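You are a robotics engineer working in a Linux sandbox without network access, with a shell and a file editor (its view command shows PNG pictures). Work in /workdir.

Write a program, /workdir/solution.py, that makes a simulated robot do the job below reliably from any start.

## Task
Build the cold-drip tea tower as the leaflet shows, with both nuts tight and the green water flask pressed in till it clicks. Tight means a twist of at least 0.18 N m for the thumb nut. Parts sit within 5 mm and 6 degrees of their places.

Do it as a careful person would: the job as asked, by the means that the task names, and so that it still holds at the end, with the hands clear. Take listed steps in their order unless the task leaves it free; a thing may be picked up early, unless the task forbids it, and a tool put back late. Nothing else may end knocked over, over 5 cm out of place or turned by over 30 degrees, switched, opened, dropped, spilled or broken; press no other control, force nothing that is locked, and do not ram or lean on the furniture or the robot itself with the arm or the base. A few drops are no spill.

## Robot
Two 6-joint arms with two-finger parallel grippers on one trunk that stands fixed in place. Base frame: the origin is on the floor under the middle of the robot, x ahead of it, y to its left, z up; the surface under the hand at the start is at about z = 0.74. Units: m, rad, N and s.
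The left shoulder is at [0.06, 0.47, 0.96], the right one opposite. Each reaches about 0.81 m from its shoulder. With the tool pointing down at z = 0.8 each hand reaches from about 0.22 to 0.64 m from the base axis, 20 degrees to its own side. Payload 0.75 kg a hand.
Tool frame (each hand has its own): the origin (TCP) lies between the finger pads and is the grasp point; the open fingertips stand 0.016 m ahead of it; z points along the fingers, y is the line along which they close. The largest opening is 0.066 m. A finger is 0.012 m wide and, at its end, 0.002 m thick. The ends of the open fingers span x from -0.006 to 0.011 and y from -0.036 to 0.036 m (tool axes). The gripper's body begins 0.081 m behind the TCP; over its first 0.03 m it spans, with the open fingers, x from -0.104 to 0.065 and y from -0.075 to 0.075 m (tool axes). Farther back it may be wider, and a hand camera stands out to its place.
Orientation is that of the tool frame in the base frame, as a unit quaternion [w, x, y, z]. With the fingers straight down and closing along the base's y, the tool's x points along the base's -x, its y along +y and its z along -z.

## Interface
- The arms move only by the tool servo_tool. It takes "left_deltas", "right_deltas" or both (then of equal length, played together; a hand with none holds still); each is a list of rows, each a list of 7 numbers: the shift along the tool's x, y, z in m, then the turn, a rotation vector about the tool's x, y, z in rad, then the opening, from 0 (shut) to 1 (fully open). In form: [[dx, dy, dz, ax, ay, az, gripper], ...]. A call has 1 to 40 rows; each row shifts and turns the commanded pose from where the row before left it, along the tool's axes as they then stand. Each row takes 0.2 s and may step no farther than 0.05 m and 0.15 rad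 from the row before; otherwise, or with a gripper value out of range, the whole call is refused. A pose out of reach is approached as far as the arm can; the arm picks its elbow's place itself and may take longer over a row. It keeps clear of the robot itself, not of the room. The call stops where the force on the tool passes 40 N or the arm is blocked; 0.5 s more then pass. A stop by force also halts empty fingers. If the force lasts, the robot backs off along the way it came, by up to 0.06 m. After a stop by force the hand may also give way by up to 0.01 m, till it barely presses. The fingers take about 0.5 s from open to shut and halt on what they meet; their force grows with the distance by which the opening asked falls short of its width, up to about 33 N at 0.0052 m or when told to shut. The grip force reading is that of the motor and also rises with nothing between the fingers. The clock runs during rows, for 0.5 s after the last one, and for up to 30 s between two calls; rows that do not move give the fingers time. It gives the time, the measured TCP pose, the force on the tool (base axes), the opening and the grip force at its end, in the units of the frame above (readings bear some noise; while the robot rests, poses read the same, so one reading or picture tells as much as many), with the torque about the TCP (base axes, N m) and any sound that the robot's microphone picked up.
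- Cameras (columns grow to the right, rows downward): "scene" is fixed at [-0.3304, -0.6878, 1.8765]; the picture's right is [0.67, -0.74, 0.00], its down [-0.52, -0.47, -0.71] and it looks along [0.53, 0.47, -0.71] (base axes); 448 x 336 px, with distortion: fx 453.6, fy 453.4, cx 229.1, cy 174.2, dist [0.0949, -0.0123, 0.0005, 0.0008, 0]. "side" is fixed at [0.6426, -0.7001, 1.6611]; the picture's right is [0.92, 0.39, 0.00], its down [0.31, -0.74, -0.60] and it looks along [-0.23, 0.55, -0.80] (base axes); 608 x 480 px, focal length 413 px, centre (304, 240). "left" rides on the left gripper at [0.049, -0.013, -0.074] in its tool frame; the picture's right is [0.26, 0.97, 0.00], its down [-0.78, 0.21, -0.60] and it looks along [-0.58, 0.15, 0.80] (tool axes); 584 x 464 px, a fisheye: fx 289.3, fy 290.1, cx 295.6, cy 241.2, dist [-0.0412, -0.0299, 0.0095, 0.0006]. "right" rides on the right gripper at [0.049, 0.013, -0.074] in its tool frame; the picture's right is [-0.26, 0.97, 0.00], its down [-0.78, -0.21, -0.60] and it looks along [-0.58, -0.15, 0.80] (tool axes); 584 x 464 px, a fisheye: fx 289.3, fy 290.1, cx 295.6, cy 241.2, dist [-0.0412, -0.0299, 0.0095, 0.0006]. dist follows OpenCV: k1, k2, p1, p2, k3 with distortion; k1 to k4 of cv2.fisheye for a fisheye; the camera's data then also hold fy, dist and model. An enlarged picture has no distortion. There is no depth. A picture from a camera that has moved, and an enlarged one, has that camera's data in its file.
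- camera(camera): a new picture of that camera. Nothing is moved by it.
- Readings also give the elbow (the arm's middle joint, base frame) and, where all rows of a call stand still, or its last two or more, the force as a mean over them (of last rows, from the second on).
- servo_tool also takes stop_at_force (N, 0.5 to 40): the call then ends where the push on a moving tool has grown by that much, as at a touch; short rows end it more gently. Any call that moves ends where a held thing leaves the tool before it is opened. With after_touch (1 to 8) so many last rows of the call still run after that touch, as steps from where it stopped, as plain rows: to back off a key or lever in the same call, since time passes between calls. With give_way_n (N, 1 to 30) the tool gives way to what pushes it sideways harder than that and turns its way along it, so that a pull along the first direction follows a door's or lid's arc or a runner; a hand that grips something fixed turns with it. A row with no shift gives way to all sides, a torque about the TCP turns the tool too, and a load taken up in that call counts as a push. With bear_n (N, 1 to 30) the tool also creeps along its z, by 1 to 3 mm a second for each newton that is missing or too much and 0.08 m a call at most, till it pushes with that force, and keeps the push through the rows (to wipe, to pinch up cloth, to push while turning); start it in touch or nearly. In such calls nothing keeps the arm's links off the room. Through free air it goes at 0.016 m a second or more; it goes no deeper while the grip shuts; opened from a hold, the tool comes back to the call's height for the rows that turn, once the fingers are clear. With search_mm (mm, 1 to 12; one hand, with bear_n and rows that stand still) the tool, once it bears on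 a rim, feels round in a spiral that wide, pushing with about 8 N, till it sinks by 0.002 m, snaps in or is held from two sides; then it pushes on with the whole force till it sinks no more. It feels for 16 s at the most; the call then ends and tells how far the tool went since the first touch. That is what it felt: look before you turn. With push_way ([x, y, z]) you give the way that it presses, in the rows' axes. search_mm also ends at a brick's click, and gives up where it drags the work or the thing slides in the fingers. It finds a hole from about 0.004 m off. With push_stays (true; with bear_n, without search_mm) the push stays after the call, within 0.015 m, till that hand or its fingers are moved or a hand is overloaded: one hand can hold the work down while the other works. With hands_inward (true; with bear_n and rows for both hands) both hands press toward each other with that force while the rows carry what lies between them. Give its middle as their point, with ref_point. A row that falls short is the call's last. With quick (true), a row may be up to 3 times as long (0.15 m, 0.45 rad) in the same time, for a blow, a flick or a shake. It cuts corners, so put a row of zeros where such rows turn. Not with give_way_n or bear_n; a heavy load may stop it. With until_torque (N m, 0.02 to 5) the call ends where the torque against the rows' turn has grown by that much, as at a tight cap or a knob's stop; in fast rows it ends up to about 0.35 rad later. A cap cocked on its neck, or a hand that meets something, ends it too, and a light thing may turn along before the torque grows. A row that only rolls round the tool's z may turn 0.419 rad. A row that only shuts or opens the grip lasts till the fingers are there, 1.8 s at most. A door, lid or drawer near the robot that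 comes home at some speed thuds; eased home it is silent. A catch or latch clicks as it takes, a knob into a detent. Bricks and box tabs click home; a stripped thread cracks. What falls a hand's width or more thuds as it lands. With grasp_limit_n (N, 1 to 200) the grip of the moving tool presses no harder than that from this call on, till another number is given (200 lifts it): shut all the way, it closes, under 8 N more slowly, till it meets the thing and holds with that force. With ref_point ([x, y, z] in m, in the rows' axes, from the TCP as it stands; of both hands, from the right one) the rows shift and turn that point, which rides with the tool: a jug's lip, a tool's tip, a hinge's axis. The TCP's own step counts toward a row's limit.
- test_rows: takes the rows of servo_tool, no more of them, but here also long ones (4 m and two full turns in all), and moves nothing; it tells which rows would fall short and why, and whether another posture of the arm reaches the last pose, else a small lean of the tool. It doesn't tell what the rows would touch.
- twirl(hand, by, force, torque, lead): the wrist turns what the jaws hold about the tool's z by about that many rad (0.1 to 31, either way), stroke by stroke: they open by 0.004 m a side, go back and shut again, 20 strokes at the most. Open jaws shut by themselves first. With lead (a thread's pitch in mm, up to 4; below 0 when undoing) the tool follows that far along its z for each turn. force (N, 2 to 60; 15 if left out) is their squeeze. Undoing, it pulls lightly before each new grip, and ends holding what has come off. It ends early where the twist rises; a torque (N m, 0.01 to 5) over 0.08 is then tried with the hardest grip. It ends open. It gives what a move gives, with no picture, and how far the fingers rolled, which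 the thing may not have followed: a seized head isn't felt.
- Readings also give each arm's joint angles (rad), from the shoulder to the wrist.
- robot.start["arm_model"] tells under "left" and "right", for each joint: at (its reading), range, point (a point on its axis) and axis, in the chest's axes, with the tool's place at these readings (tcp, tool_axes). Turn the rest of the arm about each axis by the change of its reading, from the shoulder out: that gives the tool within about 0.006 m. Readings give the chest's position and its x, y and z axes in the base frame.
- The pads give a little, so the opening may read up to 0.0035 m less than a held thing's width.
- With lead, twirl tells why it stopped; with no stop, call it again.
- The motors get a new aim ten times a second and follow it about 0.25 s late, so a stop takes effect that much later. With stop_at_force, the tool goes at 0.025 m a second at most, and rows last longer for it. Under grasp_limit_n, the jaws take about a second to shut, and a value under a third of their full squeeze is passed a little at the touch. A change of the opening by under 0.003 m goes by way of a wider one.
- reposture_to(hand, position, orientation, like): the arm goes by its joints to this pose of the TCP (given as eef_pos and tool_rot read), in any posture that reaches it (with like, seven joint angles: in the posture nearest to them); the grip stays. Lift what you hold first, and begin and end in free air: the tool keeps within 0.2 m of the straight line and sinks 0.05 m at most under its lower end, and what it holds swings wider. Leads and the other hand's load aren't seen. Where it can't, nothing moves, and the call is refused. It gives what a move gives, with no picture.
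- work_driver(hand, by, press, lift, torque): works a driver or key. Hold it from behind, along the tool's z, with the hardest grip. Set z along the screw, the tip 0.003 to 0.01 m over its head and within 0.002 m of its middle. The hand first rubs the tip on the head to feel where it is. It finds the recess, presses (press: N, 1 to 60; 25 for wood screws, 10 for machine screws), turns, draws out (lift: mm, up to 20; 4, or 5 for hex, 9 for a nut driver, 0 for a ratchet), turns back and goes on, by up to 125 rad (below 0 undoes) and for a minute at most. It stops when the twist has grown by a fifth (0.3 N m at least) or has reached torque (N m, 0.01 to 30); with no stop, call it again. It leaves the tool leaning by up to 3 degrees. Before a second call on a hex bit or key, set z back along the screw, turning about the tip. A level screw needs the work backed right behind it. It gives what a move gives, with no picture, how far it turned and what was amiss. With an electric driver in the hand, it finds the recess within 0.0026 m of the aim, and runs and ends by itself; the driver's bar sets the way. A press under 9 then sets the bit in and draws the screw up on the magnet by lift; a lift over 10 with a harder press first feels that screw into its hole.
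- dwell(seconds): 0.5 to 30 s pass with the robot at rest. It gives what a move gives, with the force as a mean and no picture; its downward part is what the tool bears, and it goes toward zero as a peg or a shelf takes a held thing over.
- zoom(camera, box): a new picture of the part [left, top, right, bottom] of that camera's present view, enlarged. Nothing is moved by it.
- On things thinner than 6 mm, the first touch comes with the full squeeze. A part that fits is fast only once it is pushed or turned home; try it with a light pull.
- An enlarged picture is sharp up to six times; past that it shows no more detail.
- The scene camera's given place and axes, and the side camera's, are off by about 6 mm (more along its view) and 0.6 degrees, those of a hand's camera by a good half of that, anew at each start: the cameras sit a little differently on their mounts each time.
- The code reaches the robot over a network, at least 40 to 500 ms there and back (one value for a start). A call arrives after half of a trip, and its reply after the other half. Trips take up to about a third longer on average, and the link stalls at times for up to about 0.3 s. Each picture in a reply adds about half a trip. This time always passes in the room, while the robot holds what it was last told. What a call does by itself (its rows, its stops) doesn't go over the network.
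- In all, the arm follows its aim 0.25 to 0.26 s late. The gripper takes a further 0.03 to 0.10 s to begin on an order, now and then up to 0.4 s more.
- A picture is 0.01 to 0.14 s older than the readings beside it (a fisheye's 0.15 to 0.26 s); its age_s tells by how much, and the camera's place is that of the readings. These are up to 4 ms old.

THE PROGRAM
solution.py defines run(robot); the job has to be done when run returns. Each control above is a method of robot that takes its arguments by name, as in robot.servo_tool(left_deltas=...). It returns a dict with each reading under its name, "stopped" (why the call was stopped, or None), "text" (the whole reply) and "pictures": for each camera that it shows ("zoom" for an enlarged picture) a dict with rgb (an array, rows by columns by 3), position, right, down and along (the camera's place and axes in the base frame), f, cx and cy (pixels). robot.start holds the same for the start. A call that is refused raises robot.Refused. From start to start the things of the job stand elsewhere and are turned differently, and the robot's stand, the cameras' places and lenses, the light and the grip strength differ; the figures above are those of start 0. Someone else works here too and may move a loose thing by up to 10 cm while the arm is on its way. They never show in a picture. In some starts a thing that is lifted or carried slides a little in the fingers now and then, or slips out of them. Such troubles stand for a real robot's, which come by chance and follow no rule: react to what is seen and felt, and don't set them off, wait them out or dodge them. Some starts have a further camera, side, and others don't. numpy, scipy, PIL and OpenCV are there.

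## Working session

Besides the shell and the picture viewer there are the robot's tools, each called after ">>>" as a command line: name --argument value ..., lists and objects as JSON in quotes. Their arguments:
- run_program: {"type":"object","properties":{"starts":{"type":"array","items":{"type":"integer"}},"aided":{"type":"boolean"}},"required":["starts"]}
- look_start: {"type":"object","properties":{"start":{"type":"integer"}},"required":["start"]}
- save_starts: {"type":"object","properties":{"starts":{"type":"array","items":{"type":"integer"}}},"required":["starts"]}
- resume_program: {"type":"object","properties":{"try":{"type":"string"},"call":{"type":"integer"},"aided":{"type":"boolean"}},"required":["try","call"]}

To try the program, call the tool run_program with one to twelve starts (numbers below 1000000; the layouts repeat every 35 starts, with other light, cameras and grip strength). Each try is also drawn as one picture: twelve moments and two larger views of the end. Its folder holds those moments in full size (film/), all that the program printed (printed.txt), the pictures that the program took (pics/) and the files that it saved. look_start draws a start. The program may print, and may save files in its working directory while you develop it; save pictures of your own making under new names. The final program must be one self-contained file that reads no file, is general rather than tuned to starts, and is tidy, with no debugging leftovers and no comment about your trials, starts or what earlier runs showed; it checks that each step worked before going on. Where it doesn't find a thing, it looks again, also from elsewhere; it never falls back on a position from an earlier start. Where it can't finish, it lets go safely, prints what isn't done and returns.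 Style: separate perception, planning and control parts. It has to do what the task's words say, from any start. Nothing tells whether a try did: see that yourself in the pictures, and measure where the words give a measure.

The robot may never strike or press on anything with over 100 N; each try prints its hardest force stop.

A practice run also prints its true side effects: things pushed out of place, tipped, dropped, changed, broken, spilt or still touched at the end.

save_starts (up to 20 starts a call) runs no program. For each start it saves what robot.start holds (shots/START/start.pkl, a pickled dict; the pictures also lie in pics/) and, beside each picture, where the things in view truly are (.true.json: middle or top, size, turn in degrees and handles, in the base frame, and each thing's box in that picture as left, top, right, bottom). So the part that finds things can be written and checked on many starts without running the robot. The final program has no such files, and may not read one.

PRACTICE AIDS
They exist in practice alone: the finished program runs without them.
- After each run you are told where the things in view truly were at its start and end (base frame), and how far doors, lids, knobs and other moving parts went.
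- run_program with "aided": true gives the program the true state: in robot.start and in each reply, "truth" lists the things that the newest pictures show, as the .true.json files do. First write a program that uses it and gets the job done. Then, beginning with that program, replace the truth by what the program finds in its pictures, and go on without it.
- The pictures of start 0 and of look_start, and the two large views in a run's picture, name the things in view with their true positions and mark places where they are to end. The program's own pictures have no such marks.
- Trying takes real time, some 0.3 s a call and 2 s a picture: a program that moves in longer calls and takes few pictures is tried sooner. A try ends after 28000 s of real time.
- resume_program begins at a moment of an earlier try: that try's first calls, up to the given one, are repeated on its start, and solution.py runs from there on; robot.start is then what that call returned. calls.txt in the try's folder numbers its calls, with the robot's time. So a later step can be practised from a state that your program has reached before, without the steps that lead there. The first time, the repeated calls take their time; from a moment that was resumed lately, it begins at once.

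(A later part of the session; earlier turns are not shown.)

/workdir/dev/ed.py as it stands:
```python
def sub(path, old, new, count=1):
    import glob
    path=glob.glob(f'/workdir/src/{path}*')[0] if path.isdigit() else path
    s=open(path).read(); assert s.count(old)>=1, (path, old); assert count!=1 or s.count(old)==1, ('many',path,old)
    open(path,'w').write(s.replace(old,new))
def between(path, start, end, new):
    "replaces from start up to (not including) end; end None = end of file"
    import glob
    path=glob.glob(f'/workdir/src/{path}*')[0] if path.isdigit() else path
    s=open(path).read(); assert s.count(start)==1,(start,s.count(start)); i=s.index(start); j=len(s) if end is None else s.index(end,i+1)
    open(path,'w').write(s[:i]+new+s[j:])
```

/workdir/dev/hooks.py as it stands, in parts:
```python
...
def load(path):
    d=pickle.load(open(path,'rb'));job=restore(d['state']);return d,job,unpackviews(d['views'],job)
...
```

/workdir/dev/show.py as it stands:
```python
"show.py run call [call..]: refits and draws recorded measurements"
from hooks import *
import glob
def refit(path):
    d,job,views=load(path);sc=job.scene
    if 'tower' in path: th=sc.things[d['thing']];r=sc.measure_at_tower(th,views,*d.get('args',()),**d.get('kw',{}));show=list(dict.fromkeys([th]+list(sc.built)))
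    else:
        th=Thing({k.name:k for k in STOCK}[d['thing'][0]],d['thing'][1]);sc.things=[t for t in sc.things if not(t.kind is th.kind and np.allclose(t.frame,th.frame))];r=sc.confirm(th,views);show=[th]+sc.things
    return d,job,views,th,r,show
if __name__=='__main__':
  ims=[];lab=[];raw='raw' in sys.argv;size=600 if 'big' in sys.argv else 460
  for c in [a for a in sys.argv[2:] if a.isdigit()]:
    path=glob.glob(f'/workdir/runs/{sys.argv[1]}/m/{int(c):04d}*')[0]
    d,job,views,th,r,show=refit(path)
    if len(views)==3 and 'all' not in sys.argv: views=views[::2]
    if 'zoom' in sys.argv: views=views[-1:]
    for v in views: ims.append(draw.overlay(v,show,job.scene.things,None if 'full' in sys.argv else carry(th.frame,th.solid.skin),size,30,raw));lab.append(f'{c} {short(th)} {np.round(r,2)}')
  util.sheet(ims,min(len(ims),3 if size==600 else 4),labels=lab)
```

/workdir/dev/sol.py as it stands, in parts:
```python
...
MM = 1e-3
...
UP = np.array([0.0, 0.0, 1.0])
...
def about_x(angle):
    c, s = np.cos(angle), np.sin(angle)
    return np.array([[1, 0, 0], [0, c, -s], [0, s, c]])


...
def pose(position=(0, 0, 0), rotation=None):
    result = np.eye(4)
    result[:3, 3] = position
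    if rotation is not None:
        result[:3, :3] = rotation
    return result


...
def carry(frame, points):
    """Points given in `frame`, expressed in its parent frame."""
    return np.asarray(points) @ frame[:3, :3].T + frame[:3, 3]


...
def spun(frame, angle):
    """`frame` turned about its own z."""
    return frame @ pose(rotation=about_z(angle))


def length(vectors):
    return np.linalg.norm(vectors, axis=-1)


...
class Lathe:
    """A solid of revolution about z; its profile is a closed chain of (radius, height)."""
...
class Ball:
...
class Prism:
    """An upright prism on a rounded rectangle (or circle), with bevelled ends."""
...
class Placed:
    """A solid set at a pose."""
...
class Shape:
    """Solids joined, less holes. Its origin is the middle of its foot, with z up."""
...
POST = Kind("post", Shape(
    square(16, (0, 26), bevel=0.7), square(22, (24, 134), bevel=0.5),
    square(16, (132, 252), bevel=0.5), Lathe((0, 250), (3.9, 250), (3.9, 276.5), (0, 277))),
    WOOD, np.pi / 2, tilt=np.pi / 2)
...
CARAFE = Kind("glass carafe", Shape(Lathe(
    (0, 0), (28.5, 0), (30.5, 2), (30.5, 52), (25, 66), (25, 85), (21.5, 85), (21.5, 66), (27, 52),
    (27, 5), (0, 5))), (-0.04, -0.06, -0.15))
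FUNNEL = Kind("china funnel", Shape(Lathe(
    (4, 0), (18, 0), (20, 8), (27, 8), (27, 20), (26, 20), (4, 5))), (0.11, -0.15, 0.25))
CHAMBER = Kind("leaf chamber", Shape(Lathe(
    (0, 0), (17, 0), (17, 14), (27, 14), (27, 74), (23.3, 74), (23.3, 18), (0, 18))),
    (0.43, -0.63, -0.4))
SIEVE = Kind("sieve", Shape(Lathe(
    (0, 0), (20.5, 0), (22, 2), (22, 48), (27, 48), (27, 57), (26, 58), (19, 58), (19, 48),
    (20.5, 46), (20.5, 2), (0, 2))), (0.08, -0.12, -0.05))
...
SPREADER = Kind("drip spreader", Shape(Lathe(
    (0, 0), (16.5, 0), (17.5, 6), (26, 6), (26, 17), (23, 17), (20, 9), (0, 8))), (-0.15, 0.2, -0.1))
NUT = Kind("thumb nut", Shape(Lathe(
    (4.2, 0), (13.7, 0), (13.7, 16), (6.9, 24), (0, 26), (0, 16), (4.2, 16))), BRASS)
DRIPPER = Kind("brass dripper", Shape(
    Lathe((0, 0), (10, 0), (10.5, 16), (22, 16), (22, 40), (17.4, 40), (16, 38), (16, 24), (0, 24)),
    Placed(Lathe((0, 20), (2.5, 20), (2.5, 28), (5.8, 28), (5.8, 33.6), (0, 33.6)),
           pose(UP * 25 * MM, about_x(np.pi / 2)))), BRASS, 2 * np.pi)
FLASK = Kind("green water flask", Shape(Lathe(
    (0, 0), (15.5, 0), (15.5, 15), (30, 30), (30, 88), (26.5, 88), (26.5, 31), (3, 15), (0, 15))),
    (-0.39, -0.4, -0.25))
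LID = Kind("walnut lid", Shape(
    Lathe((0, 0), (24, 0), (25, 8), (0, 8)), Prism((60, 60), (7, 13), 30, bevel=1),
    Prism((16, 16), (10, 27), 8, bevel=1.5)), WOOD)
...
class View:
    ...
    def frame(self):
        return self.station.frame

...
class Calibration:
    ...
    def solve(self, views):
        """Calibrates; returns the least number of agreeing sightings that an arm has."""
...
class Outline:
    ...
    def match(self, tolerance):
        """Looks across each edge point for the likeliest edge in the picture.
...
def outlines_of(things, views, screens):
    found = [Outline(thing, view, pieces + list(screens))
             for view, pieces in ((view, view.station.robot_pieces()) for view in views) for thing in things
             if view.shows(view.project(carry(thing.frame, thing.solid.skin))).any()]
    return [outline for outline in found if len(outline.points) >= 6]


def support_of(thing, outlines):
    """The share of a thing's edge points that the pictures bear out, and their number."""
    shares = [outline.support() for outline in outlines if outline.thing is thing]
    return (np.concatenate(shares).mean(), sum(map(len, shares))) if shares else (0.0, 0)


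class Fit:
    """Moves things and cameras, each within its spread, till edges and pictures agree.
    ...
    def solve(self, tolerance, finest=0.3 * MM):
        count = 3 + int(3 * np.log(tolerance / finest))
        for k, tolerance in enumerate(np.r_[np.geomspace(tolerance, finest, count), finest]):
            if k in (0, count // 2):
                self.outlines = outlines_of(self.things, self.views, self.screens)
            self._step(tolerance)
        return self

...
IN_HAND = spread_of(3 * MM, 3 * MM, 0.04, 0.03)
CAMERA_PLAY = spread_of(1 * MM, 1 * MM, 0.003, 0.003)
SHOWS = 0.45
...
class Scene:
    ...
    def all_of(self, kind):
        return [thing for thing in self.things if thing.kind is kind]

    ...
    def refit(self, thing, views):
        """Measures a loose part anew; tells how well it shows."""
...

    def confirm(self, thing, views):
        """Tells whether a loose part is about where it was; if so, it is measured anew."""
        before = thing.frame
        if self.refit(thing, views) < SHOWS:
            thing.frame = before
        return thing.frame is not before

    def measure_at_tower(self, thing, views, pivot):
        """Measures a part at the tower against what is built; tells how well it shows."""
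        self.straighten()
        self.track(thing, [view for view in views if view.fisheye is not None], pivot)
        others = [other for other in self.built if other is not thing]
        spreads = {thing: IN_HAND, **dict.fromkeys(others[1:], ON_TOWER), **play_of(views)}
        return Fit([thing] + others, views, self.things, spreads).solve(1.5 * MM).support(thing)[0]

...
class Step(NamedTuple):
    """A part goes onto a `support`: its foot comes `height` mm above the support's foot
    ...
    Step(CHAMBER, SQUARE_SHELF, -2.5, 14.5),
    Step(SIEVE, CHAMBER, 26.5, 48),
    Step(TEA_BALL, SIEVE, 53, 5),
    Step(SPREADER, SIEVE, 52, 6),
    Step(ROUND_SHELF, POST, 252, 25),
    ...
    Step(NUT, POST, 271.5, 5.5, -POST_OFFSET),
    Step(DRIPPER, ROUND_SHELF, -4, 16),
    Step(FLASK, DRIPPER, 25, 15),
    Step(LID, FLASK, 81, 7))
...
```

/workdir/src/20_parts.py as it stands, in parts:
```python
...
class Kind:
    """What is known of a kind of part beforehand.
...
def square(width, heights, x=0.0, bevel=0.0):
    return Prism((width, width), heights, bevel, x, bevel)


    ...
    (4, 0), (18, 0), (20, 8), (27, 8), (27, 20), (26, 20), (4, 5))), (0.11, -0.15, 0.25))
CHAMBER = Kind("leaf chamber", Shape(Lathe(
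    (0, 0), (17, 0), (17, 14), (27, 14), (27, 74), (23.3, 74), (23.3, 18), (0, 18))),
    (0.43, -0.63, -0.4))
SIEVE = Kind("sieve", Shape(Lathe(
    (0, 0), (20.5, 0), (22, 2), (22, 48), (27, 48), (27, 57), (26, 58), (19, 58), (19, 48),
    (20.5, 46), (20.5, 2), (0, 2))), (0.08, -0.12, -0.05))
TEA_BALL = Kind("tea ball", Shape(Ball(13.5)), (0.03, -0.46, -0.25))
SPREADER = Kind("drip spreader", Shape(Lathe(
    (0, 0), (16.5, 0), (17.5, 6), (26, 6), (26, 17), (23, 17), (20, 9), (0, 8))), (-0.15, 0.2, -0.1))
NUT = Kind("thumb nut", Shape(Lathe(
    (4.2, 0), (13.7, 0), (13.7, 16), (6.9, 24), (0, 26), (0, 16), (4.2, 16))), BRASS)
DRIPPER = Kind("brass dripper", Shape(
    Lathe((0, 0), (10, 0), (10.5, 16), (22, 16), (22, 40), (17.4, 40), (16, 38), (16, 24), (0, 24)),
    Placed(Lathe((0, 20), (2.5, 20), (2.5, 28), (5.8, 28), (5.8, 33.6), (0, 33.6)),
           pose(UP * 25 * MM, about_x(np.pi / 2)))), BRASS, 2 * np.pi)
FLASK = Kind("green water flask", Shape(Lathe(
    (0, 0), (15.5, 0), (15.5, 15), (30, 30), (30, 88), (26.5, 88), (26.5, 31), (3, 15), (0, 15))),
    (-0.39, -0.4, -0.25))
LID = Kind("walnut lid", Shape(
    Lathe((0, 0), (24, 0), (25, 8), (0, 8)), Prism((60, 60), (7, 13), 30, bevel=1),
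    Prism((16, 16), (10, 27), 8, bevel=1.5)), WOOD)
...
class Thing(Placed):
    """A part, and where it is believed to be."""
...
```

>>> resume_program --try "022_start12" --call 979 --aided true

```text
start 12: the program ran to its end; ended at 1796 s after 468 calls; force stops 0; side effects: none; picture: runs/023_start12/film.png
truly, at the start (base frame, m): tower post middle [0.441, 0.09, 0.751], turned -92.0 degrees; tower post middle [0.442, 0.152, 0.751], turned -92.0 degrees; square-holed shelf middle [0.441, -0.219, 0.746], turned -8.0 degrees; round-holed shelf middle [0.666, -0.319, 0.746], turned -2.0 degrees; glass carafe middle [0.575, 0.23, 0.782], turned 151.0 degrees; china funnel middle [0.524, 0.36, 0.75], turned -11.0 degrees; leaf chamber middle [0.314, 0.234, 0.777], turned -116.0 degrees; tall sieve middle [0.35, 0.368, 0.769], turned -74.0 degrees; rolled tea ball middle [0.608, -0.119, 0.754], turned 166.0 degrees; drip spreader middle [0.287, -0.245, 0.748], turned -104.0 degrees; brass dripper middle [0.383, -0.429, 0.76], turned 11.0 degrees; walnut lid middle [0.519, -0.446, 0.753], turned 31.0 degrees; thumb nut middle [0.38, 0.026, 0.753], turned 85.0 degrees; thumb nut middle [0.305, 0.019, 0.753], turned -164.0 degrees; green water flask middle [0.66, -0.428, 0.784], turned -151.0 degrees; tiny dish middle [0.31, -0.125, 0.746], turned -90.0 degrees
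truly, at the end (base frame, m): tower post middle [0.48, -0.118, 0.885], turned 179.0 degrees; tower post middle [0.48, 0.018, 0.885], turned 179.0 degrees; square-holed shelf middle [0.48, -0.05, 0.886], turned 90.0 degrees; round-holed shelf middle [0.479, -0.05, 1.004], turned 90.0 degrees; glass carafe middle [0.48, -0.051, 0.808], turned 119.0 degrees; china funnel middle [0.481, -0.051, 0.852], turned -71.0 degrees; leaf chamber middle [0.48, -0.05, 0.915], turned 1.0 degrees; tall sieve middle [0.48, -0.049, 0.933], turned -163.0 degrees; drip spreader middle [0.48, -0.049, 0.965], turned 74.0 degrees; brass dripper middle [0.545, -0.376, 0.767], turned -11.0 degrees; walnut lid middle [0.521, -0.453, 0.753], turned 27.0 degrees; thumb nut middle [0.48, 0.018, 1.023], turned 9.0 degrees; thumb nut middle [0.48, -0.118, 1.023], turned -81.0 degrees; green water flask middle [0.553, -0.326, 0.772], turned -50.0 degrees; marble plinth middle [0.48, -0.05, 0.755], turned -90.0 degrees; tiny dish middle [0.31, -0.125, 0.746], turned -90.0 degrees
Trying again: the brass dripper slipped out of the fingers
Trying again: the walnut lid is no longer where it was
^^^^^^^
  File "/workdir/dev/sol.py", line 1796, in set_gap
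    self.send([], rest=1, grasp_limit_n=force)
    ~~~~~~~~~^^^^^^^^^^^^^^^^^^^^^^^^^^^^^^^^^
  File "/workdir/dev/sol.py", line 1753, in send
    self._check(self.robot.servo_tool(**{f"{self.side}_deltas": rows[first:first + 40]}, **options))
    ~~~~~~~~~~~^^^^^^^^^^^^^^^^^^^^^^^^^^^^^^^^^^^^^^^^^^^^^^^^^^^^^^^^^^^^^^^^^^^^^^^^^^^^^^^^^^^^^
  File "/workdir/dev/sol.py", line 1699, in _check
    raise Setback(trouble)
sol.Setback: stopped in row 1 (right hand): the held thing left the tool; the commanded pose is now the measured one
```

```bash
cd /workdir; ./lg 023 | grep -vE "nudge|travel|repos|lower| gap [rl] \(0.04| gap [rl] \(0, 200\) 2[67]"
```

```text
 979 0 CHECKPOINT STEP thumb nut real 83 cpu 1
 979 0 plan l c0.9 t40 at [375 31 761] q[-1.1 0.8 1.5 0.9 0.8 -1.9] > l c0.2 t40 at [476 29 1039] q[-0.8 0.4 1.2 -0 0.8 -0] True
 982 1225 confirm nut True [0.87, 95.0] [0.3 0.5 -0 0 0 -0] [380.6 32.2 752.9]
 996 1240 measure nut [0.87, 158.0] change [-0 -0.2 0.7 -7.9 -39.4 -0.3] off seat [-2.5 1.9 25.2 9 -30.7 -0] true [477 20 1055] y38.0 t1
1003 1246 measure nut [0.8, 165.0] change [0 0.4 -0.1 -9.7 -11.6 -0] off seat [-0 0.2 9.4 -7.7 -10.4 -0] true [480 18 1039] y38.0 t2
1012 1252 measure nut [0.81, 174.0] change [-0.9 -0.2 -0.3 -8.4 1 -0.2] off seat [0.4 -0 0.4 -20.2 -18.2 -0] true [481 17 1030] y38.0 t0
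1020 1258 measure nut [0.87, 255.0] change [-0.5 0.8 -0.1 22 1.7 -0.2] off seat [0.4 0.3 0.3 1.7 -16.4 -0] true [480 18 1030] y38.0 t0
1020 1258 turning l c1.0 t50 sw90 at [473 26 1038] q[-1 0.6 1 0.7 1.2 -1.2]
1027 1271 gap l (0, 200) 25.9
1033 1276 stroke 90 M [7 4 0 9 6 3] net [0 -1 -1 2 0 -1] true [481 14 1030] y-53.0 t1
1043 1290 stroke 90 M [4 6 2 7 7 8] net [-2 2 0 0 1 3] true [482 14 1030] y-141.0 t1
1053 1303 stroke 90 M [8 7 0 5 7 11] net [2 2 -2 -1 1 4] true [481 14 1030] y127.0 t1
1063 1316 stroke 90 M [5 7 -1 8 5 5] net [-1 2 -3 2 -1 -2] true [482 15 1029] y39.0 t1
1076 1331 stroke 90 M [5 5 0 8 9 10] net [-1 0 -2 2 2 3] true [482 15 1029] y-52.0 t1
1086 1344 stroke 90 M [7 3 6 8 5 7] net [1 -2 4 2 -2 0] true [482 15 1029] y-141.0 t1
1096 1358 stroke 90 M [2 9 4 8 4 11] net [-4 4 2 2 -3 4] true [481 15 1028] y128.0 t1
1106 1371 stroke 90 M [5 8 -1 5 4 9] net [-1 3 -4 -1 -3 2] true [482 14 1028] y40.0 t1
1116 1384 stroke 90 M [6 13 4 5 6 8] net [1 8 1 -1 0 1] true [482 15 1028] y-52.0 t1
1128 1399 stroke 90 M [6 4 2 9 5 8] net [0 -1 -1 3 -1 1] true [482 13 1028] y-140.0 t1
1138 1413 stroke 90 M [6 7 0 12 9 7] net [0 2 -3 6 3 -1] true [482 14 1027] y129.0 t1
1148 1426 stroke 90 M [8 5 4 6 3 10] net [2 0 1 -1 -4 3] true [482 15 1027] y41.0 t1
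1158 1440 stroke 90 M [8 7 1 7 5 10] net [2 2 -2 1 -1 2] true [482 15 1027] y-51.0 t1
1168 1453 stroke 90 M [5 3 1 8 5 7] net [-1 -2 -2 2 -1 -1] true [482 14 1026] y-140.0 t1
1179 1467 stroke 90 M [4 6 1 5 9 6] net [-2 1 -2 -1 3 -2] true [482 15 1026] y128.0 t1
1190 1481 stroke 90 M [7 8 -3 10 7 5] net [1 3 -6 4 1 -3] true [482 15 1026] y39.0 t1
1200 1496 stroke 90 M [1 5 0 3 4 14] net [-5 0 -3 -3 -2 7] true [481 16 1025] y-52.0 t1
1210 1509 stroke 90 M [5 8 5 5 3 9] net [-1 3 2 -1 -3 2] true [481 14 1025] y-139.0 t1
1223 1524 stroke 90 M [8 7 0 7 7 8] net [2 2 -3 1 1 1] true [482 15 1025] y128.0 t1
1233 1537 stroke 90 M [8 4 1 7 5 11] net [2 -1 -2 1 -1 4] true [483 15 1024] y40.0 t1
1244 1551 stroke 90 M [4 5 5 6 7 14] net [-2 0 2 0 1 6] true [482 15 1024] y-51.0 t1
1255 1565 stroke 90 M [6 7 3 9 9 13] net [0 2 0 3 3 5] true [482 15 1024] y-139.0 t1
1265 1579 stroke 90 M [6 1 0 9 5 11] net [0 -4 -3 3 -1 3] true [483 16 1023] y129.0 t1
1276 1594 stroke 90 M [9 7 3 10 5 11] net [3 2 0 4 -1 3] true [484 16 1023] y41.0 t1
1283 1603 stroke 30 M [12 32] net [6 27] true [480 18 1023] y9.0 t0
1289 1610 stroke 4 M [44] net [38] true [481 18 1023] y9.0 t0
1292 1612 CHECKPOINT STEP brass dripper real 905 cpu 11
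1292 1612 plan r c0.6 t50 at [384 -421 779] q[-0.2 0.4 2.6 -1 -0.8 0.1] > r c0.5 t50 at [476 -44 1033] q[1 0.4 1.4 -0.8 0.8 1] True
1296 1619 confirm dripper True [0.68, 243.0] [0.7 1.3 -0 -0 -0.1 32] [388.9 -416.3 760]
1301 1624 gap r (0, 200) 43.0
1304 1627 TEXT servo_tool stopped in row 3 (right hand): the held thing left the tool; the commanded pose is now the measured one ['stopped in row 3 (right hand): the held thing left the tool; the com
1305 1628 gap r (0.064,) 64.3
1320 1654 search [('dripper', array([391.3, -407.7, 760]), 0)]
1320 1654 plan r c0.1 t-50 at [395 -416 774] q[-0.2 0.7 1.9 0.6 1.3 0.5] > r c0.6 t-50 at [472 -42 1028] q[1 0.5 1.2 -0.9 1.1 -1.9] True
1322 1662 confirm dripper True [0.68, 198.0] [0.9 -0.5 0 0.1 0.1 -70.4] [392.2 -408.2 760]
1326 1667 gap r (0, 200) 43.1
1337 1691 measure dripper [0.73, 456.0] change [-0.4 -0.9 0.8 -6.7 -15.8 -77.5] off seat [-1.6 1.6 30.8 -29.9 6.6 -80.1] true [472 -46 1044] y-106.0 t1
1343 1695 measure dripper [0.76, 478.0] change [0.1 -0.9 0.4 -10.6 5.5 -90.9] off seat [-0.1 -1.8 19.3 -9.4 13.2 -94.4] true [474 -50 1033] y-102.0 t1
1349 1699 measure dripper [0.76, 483.0] change [0.3 -1.1 0 -3.5 -2.8 -5.3] off seat [0.7 -1 19.3 2.2 -1.8 2.2] true [474 -50 1033] y-96.0 t1
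1367 1712 measure dripper [0.77, 548.0] change [-0.4 -0.4 -0.1 1.3 8.8 2.5] off seat [-0.1 -0.2 -1 15.5 -17.2 1.5] true [474 -50 1012] y-96.0 t1
1369 1715 gap r (0.064,) 64.1
1375 1718 measure dripper [0.75, 495.0] change [-0.5 -0.4 -0.8 -17.1 11.2 -14] off seat [-0 -0.6 -1.7 -1.7 -6.1 -12.5] true [473 -50 1012] y-96.0 t0
1375 1718 CHECKPOINT STEP green water flask real 1085 cpu 25
1375 1718 plan r c0.4 t40 at [664 -420 817] q[-0.1 0.8 1.3 0.8 0.8 -1.5] > r c0.2 t40 at [478 -45 1096] q[0.8 0.4 1.1 -0 1 -0] True
1377 1727 confirm flask True [0.95, 212.0] [-0.5 1.2 -0.1 0.1 0.1 0] [666.2 -416.5 784]
1383 1732 gap r (0, 200) 59.1
1392 1750 measure flask [0.85, 426.0] change [0.1 -0.9 0.9 -10.7 -5.5 0.2] off seat [-0.9 1.3 42.2 -8.6 -1.3 -0] true [478 -49 1103] y-155.0 t0
1400 1755 measure flask [0.85, 494.0] change [-0.1 -0.5 -0.1 -3.3 -1.9 -0.2] off seat [-0.3 -0.5 20 -1.4 -4.4 -0] true [478 -51 1081] y-155.0 t0
1411 1765 TEXT servo_tool None ['heard: snap']
1415 1766 measure flask [0.85, 432.0] change [-0.3 -0.1 -0.3 0 1.8 0.1] off seat [0.2 -0.1 2 20.2 -20.7 0] true [477 -52 1064] y-155.0 t2
1436 1782 measure flask [0.85, 417.0] change [-2 -2.1 0 -39.3 46.8 1.1] off seat [-3.4 -1.4 2.8 71.3 -39.6 0] true [474 -55 1065] y-155.0 t5
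1438 1785 gap r (0.066,) 65.9
1444 1788 measure flask [0.72, 419.0] change [-2.1 -2.3 0 -70.9 83.8 1.6] off seat [-4.8 -4 2.9 0.3 44.2 -0] true [485 -51 1063] y-154.0 t1
1444 1788 CHECKPOINT STEP walnut lid real 1264 cpu 32
1444 1788 plan r c0.5 t50 at [524 -443 772] q[-0.3 0.8 1.6 0.9 1.2 -2.4] > r c0.2 t50 at [476 -47 1132] q[0.8 0.3 1.2 -0 0.8 -0] True
1446 1795 confirm lid False [0.41, 167.0] [0 0 0 0 0 0] [525 -436.6 753.4]
1447 1796 TEXT servo_tool stopped in row 1 (right hand): the held thing left the tool; the commanded pose is now the measured one ['stopped in row 1 (right hand): the held thing left the tool; the com
1447 1796 SETBACK set_gap stopped in row 1 (right hand): the held thing left the tool; the commanded pose is now the measured one
1447 1796 Traceback (most recent call last):
 File "/workdir/dev/sol.py", line 2213, in do
 self.hands.take(thing, take)
 ~~~~~~~~~~~~~~~^^^^^^^^^^^^^
 File "/workdir/dev/sol.py", line 1952, in take
 raise Setback(f"the {thing.kind.name} is no longer where it was")
sol.Setback: the walnut lid is no longer where it was

During handling of the above exception, another exception occurred:

Traceback (most recent call last):
 File "/workdir/dev/hooks.py", line 112, in run
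 try: body(job) if body else job.run()
 ~~~~^^^^^
 File "solution.py", line 9, in body
 job.run()
 ~~~~~~~^^
 File "/workdir/dev/sol.py", line 2232, in run
 self.do(step)
 ~~~~~~~^^^^^^
 File "/workdir/dev/hooks.py", line 34, in f
 try: r=old(*a,**k)
 ~~~^^^^^^^^
 File "/workdir/dev/sol.py", line 2225, in do
 self.recover(thing, take)
 ~~~~~~~~~~~~^^^^^^^^^^^^^
 File "/workdir/dev/sol.py", line 2204, in recover
 arm.set_gap(opening_for(stance.grasp.width))
 ~~~~~~~~~~~^^^^^^^^^^^^^^^^^^^^^^^^^^^^^^^^^
 File "/workdir/dev/hooks.py", line 34, in f
 try: r=old(*a,**k)
 ~~~^^^^^^^^
 File "/workdir/dev/sol.py", line 1796, in set_gap
 self.send([], rest=1, grasp_limit_n=force)
 ~~~~~~~~~^^^^^^^^^^^^^^^^^^^^^^^^^^^^^^^^^
 File "/workdir/dev/sol.py", line 1753, in send
 self._check(self.robot.servo_tool(**{f"{self.side}_deltas": rows[first:first + 40]}, **options))
 ~~~~~~~~~~~^^^^^^^^^^^^^^^^^^^^^^^^^^^^^^^^^^^^^^^^^^^^^^^^^^^^^^^^^^^^^^^^^^^^^^^^^^^^^^^^^^^^^
 File "/workdir/dev/sol.py", line 1699, in _check
 raise Setback(trouble)
sol.Setback: stopped in row 1 (right hand): the held thing left the tool; the commanded pose is now the measured one

1447 1796 CHECKPOINT END real 1285 cpu 32
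```

```bash
cd /workdir; ./lg 023 1405 1411 | head -9;  ./lg 023 1431 1441 | head -8 | cut -c1-110; ./p dev/show.py 023_start12 1322 1349 1375 1400
```

```text
1405 1760  nudge r [0 0 -3] went [0.2 -0.1 -3.5] F [7.3 0.1 1.2] -0.5
1406 1761  nudge r [0 0 -3] went [0.2 0.1 -2.1] F [6.3 0.1 1.1] -0.4
1407 1762  nudge r [0 0 -3] went [-0.5 0.1 -2] F [6.5 1.2 1.5] 0.0
1408 1763  nudge r [0 0 -3] went [0.4 -0 -0.3] F [5.4 0.6 3.2] 2.0
1409 1764  nudge r [0 0 -3] went [0.2 -0.1 -0.2] F [6.2 -0.6 2] 0.6
1410 1764  nudge r [0 0 -3] went [-0 -0 -0.2] F [5.5 1 4.5] 3.3
1411 1765 TEXT servo_tool None ['heard: snap']
1411 1765  nudge r [0 0 -3] went [-0.2 0.2 0.2] F [5.5 0.7 5.9] 4.7
1411 1765 lower r miss [-0.2 0.3 -11.1 -20.3 22.6 2.2] F [3.3 4.4 5.9]
1431 1780  nudge r [0 0 -3] went [0.6 -0.6 -0.1] F [8 4 23.2] 21.4
1432 1781  nudge r [0 0 -3] went [0.4 -0.3 -0] F [7.7 4 25] 23.2
1432 1781 lower r miss [-1 -1.4 -10.8 -110.6 86.2 3.5] F [2.6 8.3 25]
1436 1782 measure flask [0.85, 417.0] change [-2 -2.1 0 -39.3 46.8 1.1] off seat [-3.4 -1.4 2.8 71.3 -39.6 0] 
1437 1784  nudge r [0 0 17.9] went [-0 -0.5 0.4] F [1.6 4.8 10.7] 10.3
1438 1785 gap r (0.066,) 65.9
1439 1786  nudge r [0 0 3] went [-0.3 -0.2 -0.8] F [-1.6 0.6 -0.7] -0.4
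1440 1787  nudge r [0 0 32] went [-0.8 -1.5 29.2] F [-5 1.4 -3] -1.8Traceback (most recent call last):
  File "/workdir/dev/show.py", line 17, in <module>
    for v in views: ims.append(draw.overlay(v,show,job.scene.things,None if 'full' in sys.argv else carry(th.frame,th.solid.skin),size,30,raw));lab.append(f'{c} {short(th)} {np.round(r,2)}')
                                                                                                                                                                              ~~~~~~~~^^^^^
    return _wrapfunc(a, 'round', decimals=decimals, out=out)
    return _wrapit(obj, method, *args, **kwds)
    result = getattr(arr, method)(*args, **kwds)
numpy._core._exceptions._UFuncOutputCastingError: Cannot cast ufunc 'multiply' output from dtype('float64') to dtype('bool') with casting rule 'same_kind'
```

View /tmp/a.png

```text
The path /tmp/a.png does not exist. Please provide a valid path.
```

```bash
cd /workdir; sed -i 's/{np.round(r,2)}/{float(r):.2f}/' dev/show.py; ./p dev/show.py 023_start12 1296 1322 1349 1375 1400
```

```text
(no output)
```

View /tmp/a.png

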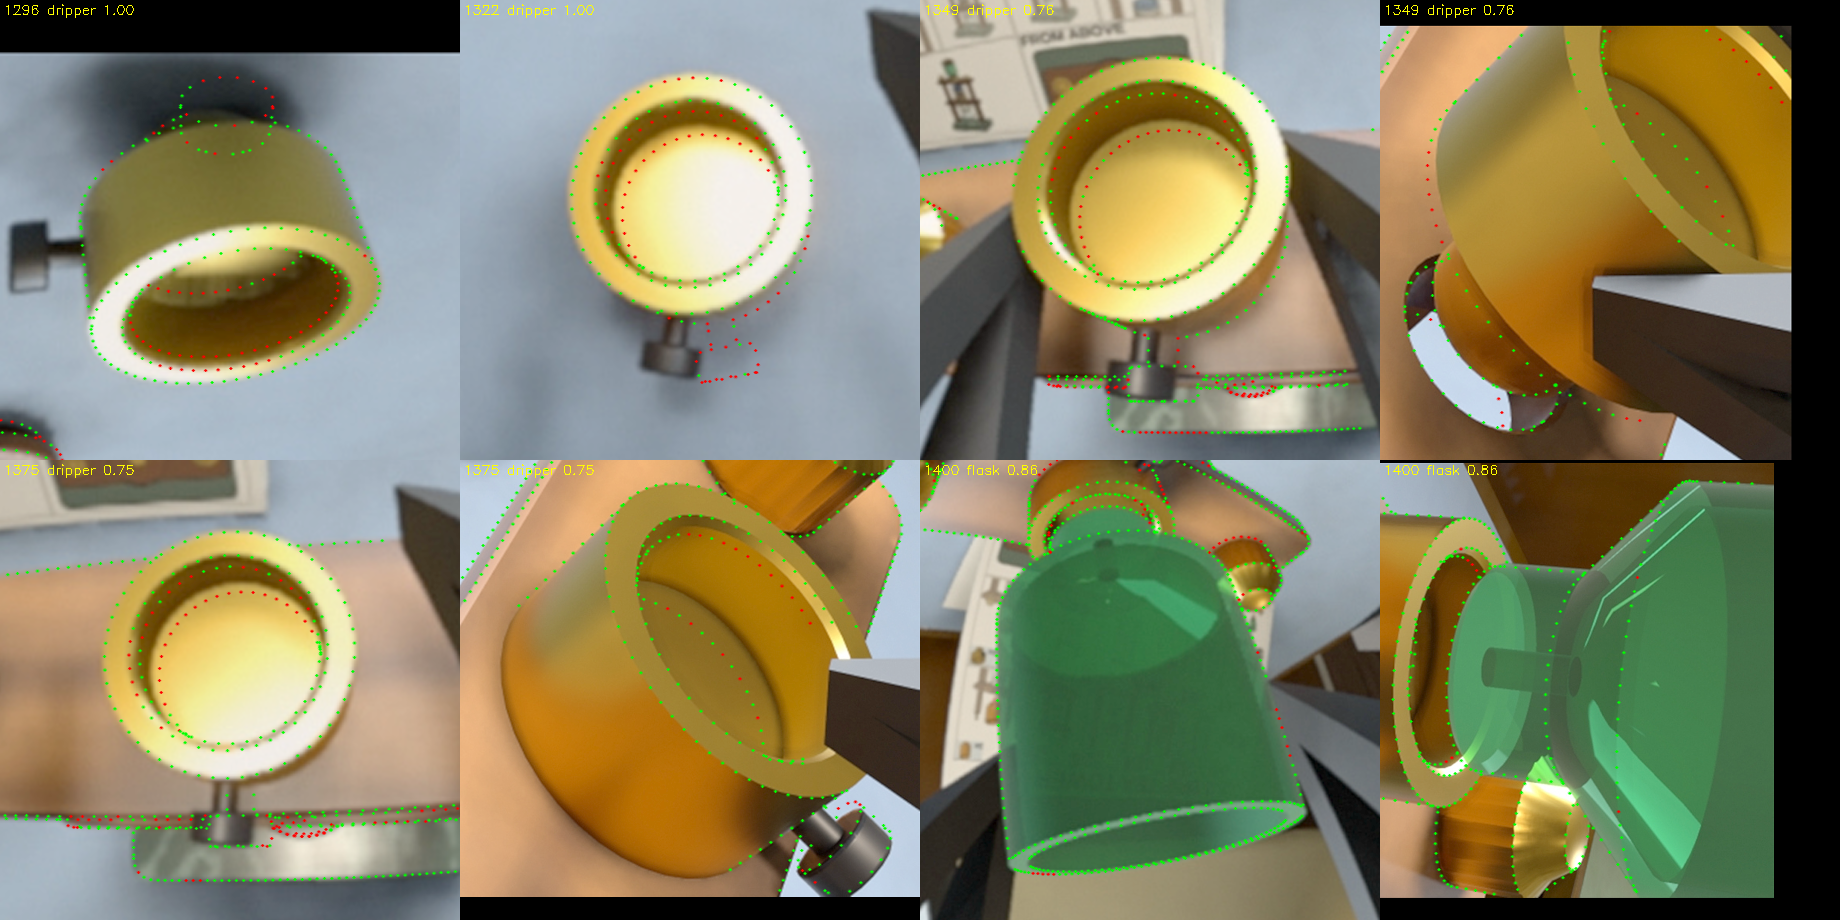

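```bash
cd /workdir; ls runs/*/m/* | sed 's/.*m\/[0-9]*_//' | sort | uniq -c | tr '\n' ' '; cat > dev/dims.py <<'EOF'
"dims.py name : refines a part's dimensions on the recorded close-ups"
from hooks import *
import glob,re
M={
'dripper':(DRIPPER,"Shape(Lathe((0,0),({10},0),({10.5},{a}),(22,{a}),(22,40),({17.4},40),({b},{38.5}),({b},{c}),(0,{c})),Placed(Lathe((0,20),({d},20),({d},{e}),({f},{e}),({f},34),(0,34)),pose(UP*{29}*MM,about_x(np.pi/2))))",dict(a=18,b=16,c=28,d=2.3,e=28,f=5.8)),
'chamber':(CHAMBER,"Shape(Lathe((0,0),({17},0),({17},{a}),(27,{a}),(27,75),({b},75),({b},{20}),(0,18)))",dict(a=14.5,b=23.3)),
'spreader':(SPREADER,"Shape(Lathe((0,0),({16.5},0),({17.5},{a}),({26},{a}),({26},17),({23},17),({20},{9}),(0,8)))",dict(a=6)),
'sieve':(SIEVE,"Shape(Lathe((0,0),({20.5},0),({a},{2}),({a},{b}),(27,{b}),(27,{57}),({26},58),({c},58),({c},{48}),(20.5,44),(20.5,4),(0,4)))",dict(a=22,b=48,c=19)),
'nut':(NUT,"Shape(Lathe((4.2,0),({13.7},0),({13.7},{16}),({6.9},{24}),(0,26),(0,16),(4.2,16)))",{}),
'flask':(FLASK,"Shape(Lathe((0,0),({15.5},0),({15.5},{15}),(30,{30}),(30,88),({a},88),({a},{31}),(3,15),(0,15)))",dict(a=26.5)),
'funnel':(FUNNEL,"Shape(Lathe((4,0),({18},0),({20},{a}),({27},{a}),(27,20),({25.5},20),({4},{5})))",dict(a=8)),
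'carafe':(CARAFE,"Shape(Lathe((0,0),({28.5},0),(30.5,{2}),(30.5,{52}),({a},{66}),({a},85),({b},85),({b},66),(27,52),(27,5),(0,5)))",dict(a=25,b=21.5)),
'lid':(LID,"Shape(Lathe((0,0),({24},0),({25},8),(0,8)),Prism((60,60),({7},{13}),30,bevel={1}),Prism(({a},{a}),(10,27),{a}/2,bevel={1.5}))",dict(a=16)),
'post':(POST,"Shape(square({16},(0,26),bevel=0.7),square(22,({24},{134}),bevel={0.5}),square({16},(130,{252}),bevel={0.5}),Lathe((0,248),({a},248),({a},{276}),(0,277)))",dict(a=3.9)),
}
def go(name,pattern='*'):
    kind,text,named=M[name];vals=dict(named);n=[0]
    def rep(m):
        if m.group(1) in named: return m.group(0)
        n[0]+=1;vals[f'p{n[0]}']=float(m.group(1));return '{p%d}'%n[0]
    text=re.sub(r'\{([\w.]+)\}',rep,text);build=lambda v:eval(text.format(**v))
    kind.shape=build(vals);recs=[]
    paths=sorted(glob.glob(f'/workdir/runs/{pattern}/m/*_{name}.pkl'))[::-1]
    for path in paths:
        try: d,job,views=load(path)
        except Exception: continue
        sc=job.scene
        if 'tower' in path:
            if 'args' not in d: continue
            th=sc.things[d['thing']];r=sc.measure_at_tower(th,views,*d['args'])
        else:
            th=min(sc.all_of(kind),key=lambda t:length(t.frame[:3,3]-d['thing'][1][:3,3]),default=None)
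            if th is None: continue
            r=sc.refit(th,views)
        if r>SHOWS+.1: recs.append((th,views,sc))
        if len(recs)>=8: break
    def score(v):
        s=build(v);tot=[]
        for th,views,sc in recs:
            th.solid=s
            for o in outlines_of([th],views,sc.things):
                _,rates,miss,spread,clear=o.match(.8*MM);tot.append(clear*np.exp(-.5*(miss/spread*1.5)**2)*min(1,length(rates).mean()/3500)-.1)
        return np.concatenate(tot).sum()
    first=best=score(vals)
    for step in (1,.5,.25):
        for k in vals:
            for sgn in (1,-1):
                for _ in range(3):
                    t=dict(vals);t[k]+=sgn*step;s=score(t) if t[k]>=0 else 0
                    if s>best+1: best,vals=s,t
                    else: break
        s=build(vals)
        for th,views,sc in recs: th.solid=s;Fit([th],views,sc.things,{th:IN_HAND,**{v.station:CAMERA_PLAY/3 for v in views}}).solve(.8*MM)
        best=score(vals)
    print(name,len(recs),round(first),round(best),text.format(**{k:f'{v:g}' for k,v in vals.items()}),flush=True)
if __name__=='__main__':
    for n in sys.argv[1:]: go(n)
EOF
cat > /tmp/e1.py <<'EOF'
from ed import *
sub('40','''    def confirm(self, thing, views):''','''    def find_knob(self, thing, views):
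        """Turns the dripper, which is round but for its knob, till the knob fits the pictures."""
        def evidence(angle):
            knob = Thing(KNOB, spun(thing.frame, angle))
            outlines = outlines_of([knob], views, [Thing(DRIPPER, knob.frame)] + others)
            share, points = support_of(knob, outlines)
            shade = np.mean([view.tone_at(carry(knob.frame, KNOB_MIDDLE)).mean() for view in views])
            return (share - 0.3) * np.sqrt(points) - 2 * shade

        if thing.kind is DRIPPER:
            others, best = [other for other in self.things if other is not thing], 0
            for angles in (np.arange(-np.pi, np.pi, 0.07), np.linspace(-0.06, 0.06, 9)):
                best = max(best + angles, key=evidence)
            thing.frame = spun(thing.frame, best)

    def confirm(self, thing, views):''')
EOF
(./p dev/dims.py dripper chamber spreader sieve post > /tmp/d1.txt 2>&1 &  sleep 2; OMP_NUM_THREADS=1 PYTHONPATH=$PYTHONPATH:dev python dev/dims.py nut flask funnel carafe lid > /tmp/d2.txt 2>&1; wait); cat /tmp/d1.txt /tmp/d2.txt
```

```text
      1 confirm_ball.pkl       1 confirm_carafe.pkl       3 confirm_chamber.pkl       2 confirm_dripper.pkl       1 confirm_flask.pkl       1 confirm_funnel.pkl       1 confirm_lid.pkl       4 confirm_nut.pkl       3 confirm_post.pkl       1 confirm_round.pkl       1 confirm_sieve.pkl       1 confirm_spreader.pkl       2 confirm_squar.pkl       4 search.pkl       1 stock.pkl       2 tower_ball.pkl       4 tower_carafe.pkl       4 tower_chamber.pkl       5 tower_dripper.pkl       5 tower_flask.pkl       4 tower_funnel.pkl      22 tower_nut.pkl       8 tower_post.pkl       6 tower_round.pkl       4 tower_sieve.pkl       5 tower_spreader.pkl      16 tower_squar.pkl dripper 7 1636 1742 Shape(Lathe((0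,0),(9.5,0),(10.5,18),(22,18),(22,40),(17.4,40),(16.25,39),(16.25,27.5),(0,27.5)),Placed(Lathe((0,20),(5.55,20),(5.55,28),(5.8,28),(5.8,34),(0,34)),pose(UP*29*MM,about_x(np.pi/2))))
chamber 7 1323 1365 Shape(Lathe((0,0),(17,0),(19.5,14.5),(27,14.5),(27,75),(23.3,75),(23.3,20.25),(0,18)))
spreader 6 1144 1349 Shape(Lathe((0,0),(16.5,0),(17.5,6.75),(26.5,6.75),(26,17),(23,17),(20,11),(0,8)))
sieve 5 1206 1238 Shape(Lathe((0,0),(20.75,0),(22,2),(22,47.75),(27,47.75),(27,57),(26,58),(18.75,58),(18.75,48.25),(20.5,44),(20.5,4),(0,4)))
Traceback (most recent call last):
  File "/workdir/dev/dims.py", line 57, in <module>
    for n in sys.argv[1:]: go(n)
                           ~~^^^
  File "/workdir/dev/dims.py", line 30, in go
    th=sc.things[d['thing']];r=sc.measure_at_tower(th,views,*d['args'])
                               ~~~~~~~~~~~~~~~~~~~^^^^^^^^^^^^^^^^^^^^^
TypeError: Scene.measure_at_tower() missing 1 required positional argument: 'pivot'
nut 8 786 813 Shape(Lathe((4.2,0),(13.2,0),(13.7,16),(7.15,24),(0,26),(0,16),(4.2,16)))
flask 6 1301 1336 Shape(Lathe((0,0),(15.5,0),(15,15.25),(30,30),(30,88),(26.5,88),(26.5,30),(3,15),(0,15)))
Traceback (most recent call last):
  File "/workdir/dev/dims.py", line 57, in <module>
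    for n in sys.argv[1:]: go(n)
                           ~~^^^
  File "/workdir/dev/dims.py", line 30, in go
    th=sc.things[d['thing']];r=sc.measure_at_tower(th,views,*d['args'])
                               ~~~~~~~~~~~~~~~~~~~^^^^^^^^^^^^^^^^^^^^^
TypeError: Scene.measure_at_tower() missing 1 required positional argument: 'pivot'
```

```bash
cd /workdir; sed -i "s/if 'args' not in d: continue/if not d.get('args'): d['args']=[sc.things[d['thing']].frame]/" dev/dims.py; cat > /tmp/e2.py <<'EOF'
from ed import *
between('20','CHAMBER = ','LID = ','''CHAMBER = Kind("leaf chamber", Shape(Lathe(
    (0, 0), (17, 0), (17.5, 14.5), (27, 14.5), (27, 75), (23.3, 75), (23.3, 20), (0, 18))),
    (0.43, -0.63, -0.4))
SIEVE = Kind("sieve", Shape(Lathe(
    (0, 0), (20.7, 0), (22, 2), (22, 48), (27, 48), (27, 57), (26, 58), (18.8, 58), (18.8, 48),
    (20.5, 46), (20.5, 4), (0, 4))), (0.08, -0.12, -0.05))
TEA_BALL = Kind("tea ball", Shape(Ball(13.5)), (0.03, -0.46, -0.25))
SPREADER = Kind("drip spreader", Shape(Lathe(
    (0, 0), (16.5, 0), (17.5, 6.5), (26, 6.5), (26, 17), (23, 17), (20, 11), (0, 8))), (-0.15, 0.2, -0.1))
NUT = Kind("thumb nut", Shape(Lathe(
    (4.2, 0), (13.4, 0), (13.7, 16), (7.1, 24), (0, 26), (0, 16), (4.2, 16))), BRASS)
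KNOB = Placed(Lathe((0, 20), (2.4, 20), (2.4, 28), (5.9, 28), (5.9, 34), (0, 34)),
              pose(UP * 29 * MM, about_x(np.pi / 2)))
DRIPPER = Kind("brass dripper", Shape(Lathe(
    (0, 0), (9.7, 0), (10.5, 18), (22, 18), (22, 40), (17.4, 40), (16.2, 39), (16.2, 27.5), (0, 27.5)),
    KNOB), BRASS, 2 * np.pi)
FLASK = Kind("green water flask", Shape(Lathe(
    (0, 0), (15.5, 0), (15.3, 15), (30, 30), (30, 88), (26.5, 88), (26.5, 30.5), (3, 15), (0, 15))),
    (-0.39, -0.4, -0.25))
''')
sub('50','Step(DRIPPER, ROUND_SHELF, -4, 16)','Step(DRIPPER, ROUND_SHELF, -6, 18)')
sub('50','Step(FLASK, DRIPPER, 25, 15)','Step(FLASK, DRIPPER, 27.5, 12.5)')
sub('50','Step(SIEVE, CHAMBER, 26.5, 48)','Step(SIEVE, CHAMBER, 27, 48)')
sub('50','Step(SPREADER, SIEVE, 52, 6)','Step(SPREADER, SIEVE, 51.5, 6.5)')
EOF
./p /tmp/e2.py; ./p dev/show.py 017_start12 480 500 527 395 415 446; (./p dev/dims.py post > /tmp/d1.txt 2>&1 &  sleep 2; OMP_NUM_THREADS=1 PYTHONPATH=$PYTHONPATH:dev python dev/dims.py funnel carafe > /tmp/d2.txt 2>&1; wait); cat /tmp/d1.txt /tmp/d2.txt;  ./p dev/show.py 017_start12 480 500 527 395 415
```

```text
post 8 1849 1961 Shape(square(16.25,(0,26),bevel=0.7),square(22,(23.25,134.25),bevel=0),square(16,(130,251.5),bevel=0.5),Lathe((0,248),(3.9,248),(3.9,276),(0,277)))
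funnel 5 1116 1296 Shape(Lathe((4,0),(20,0),(21,8),(27,8),(27,20),(27.25,20),(4.25,7)))
carafe 5 679 700 Shape(Lathe((0,0),(27.5,0),(30.5,2),(30.5,52),(25,66),(25,85),(21.5,85),(21.5,66),(27,52),(27,5),(0,5)))
```

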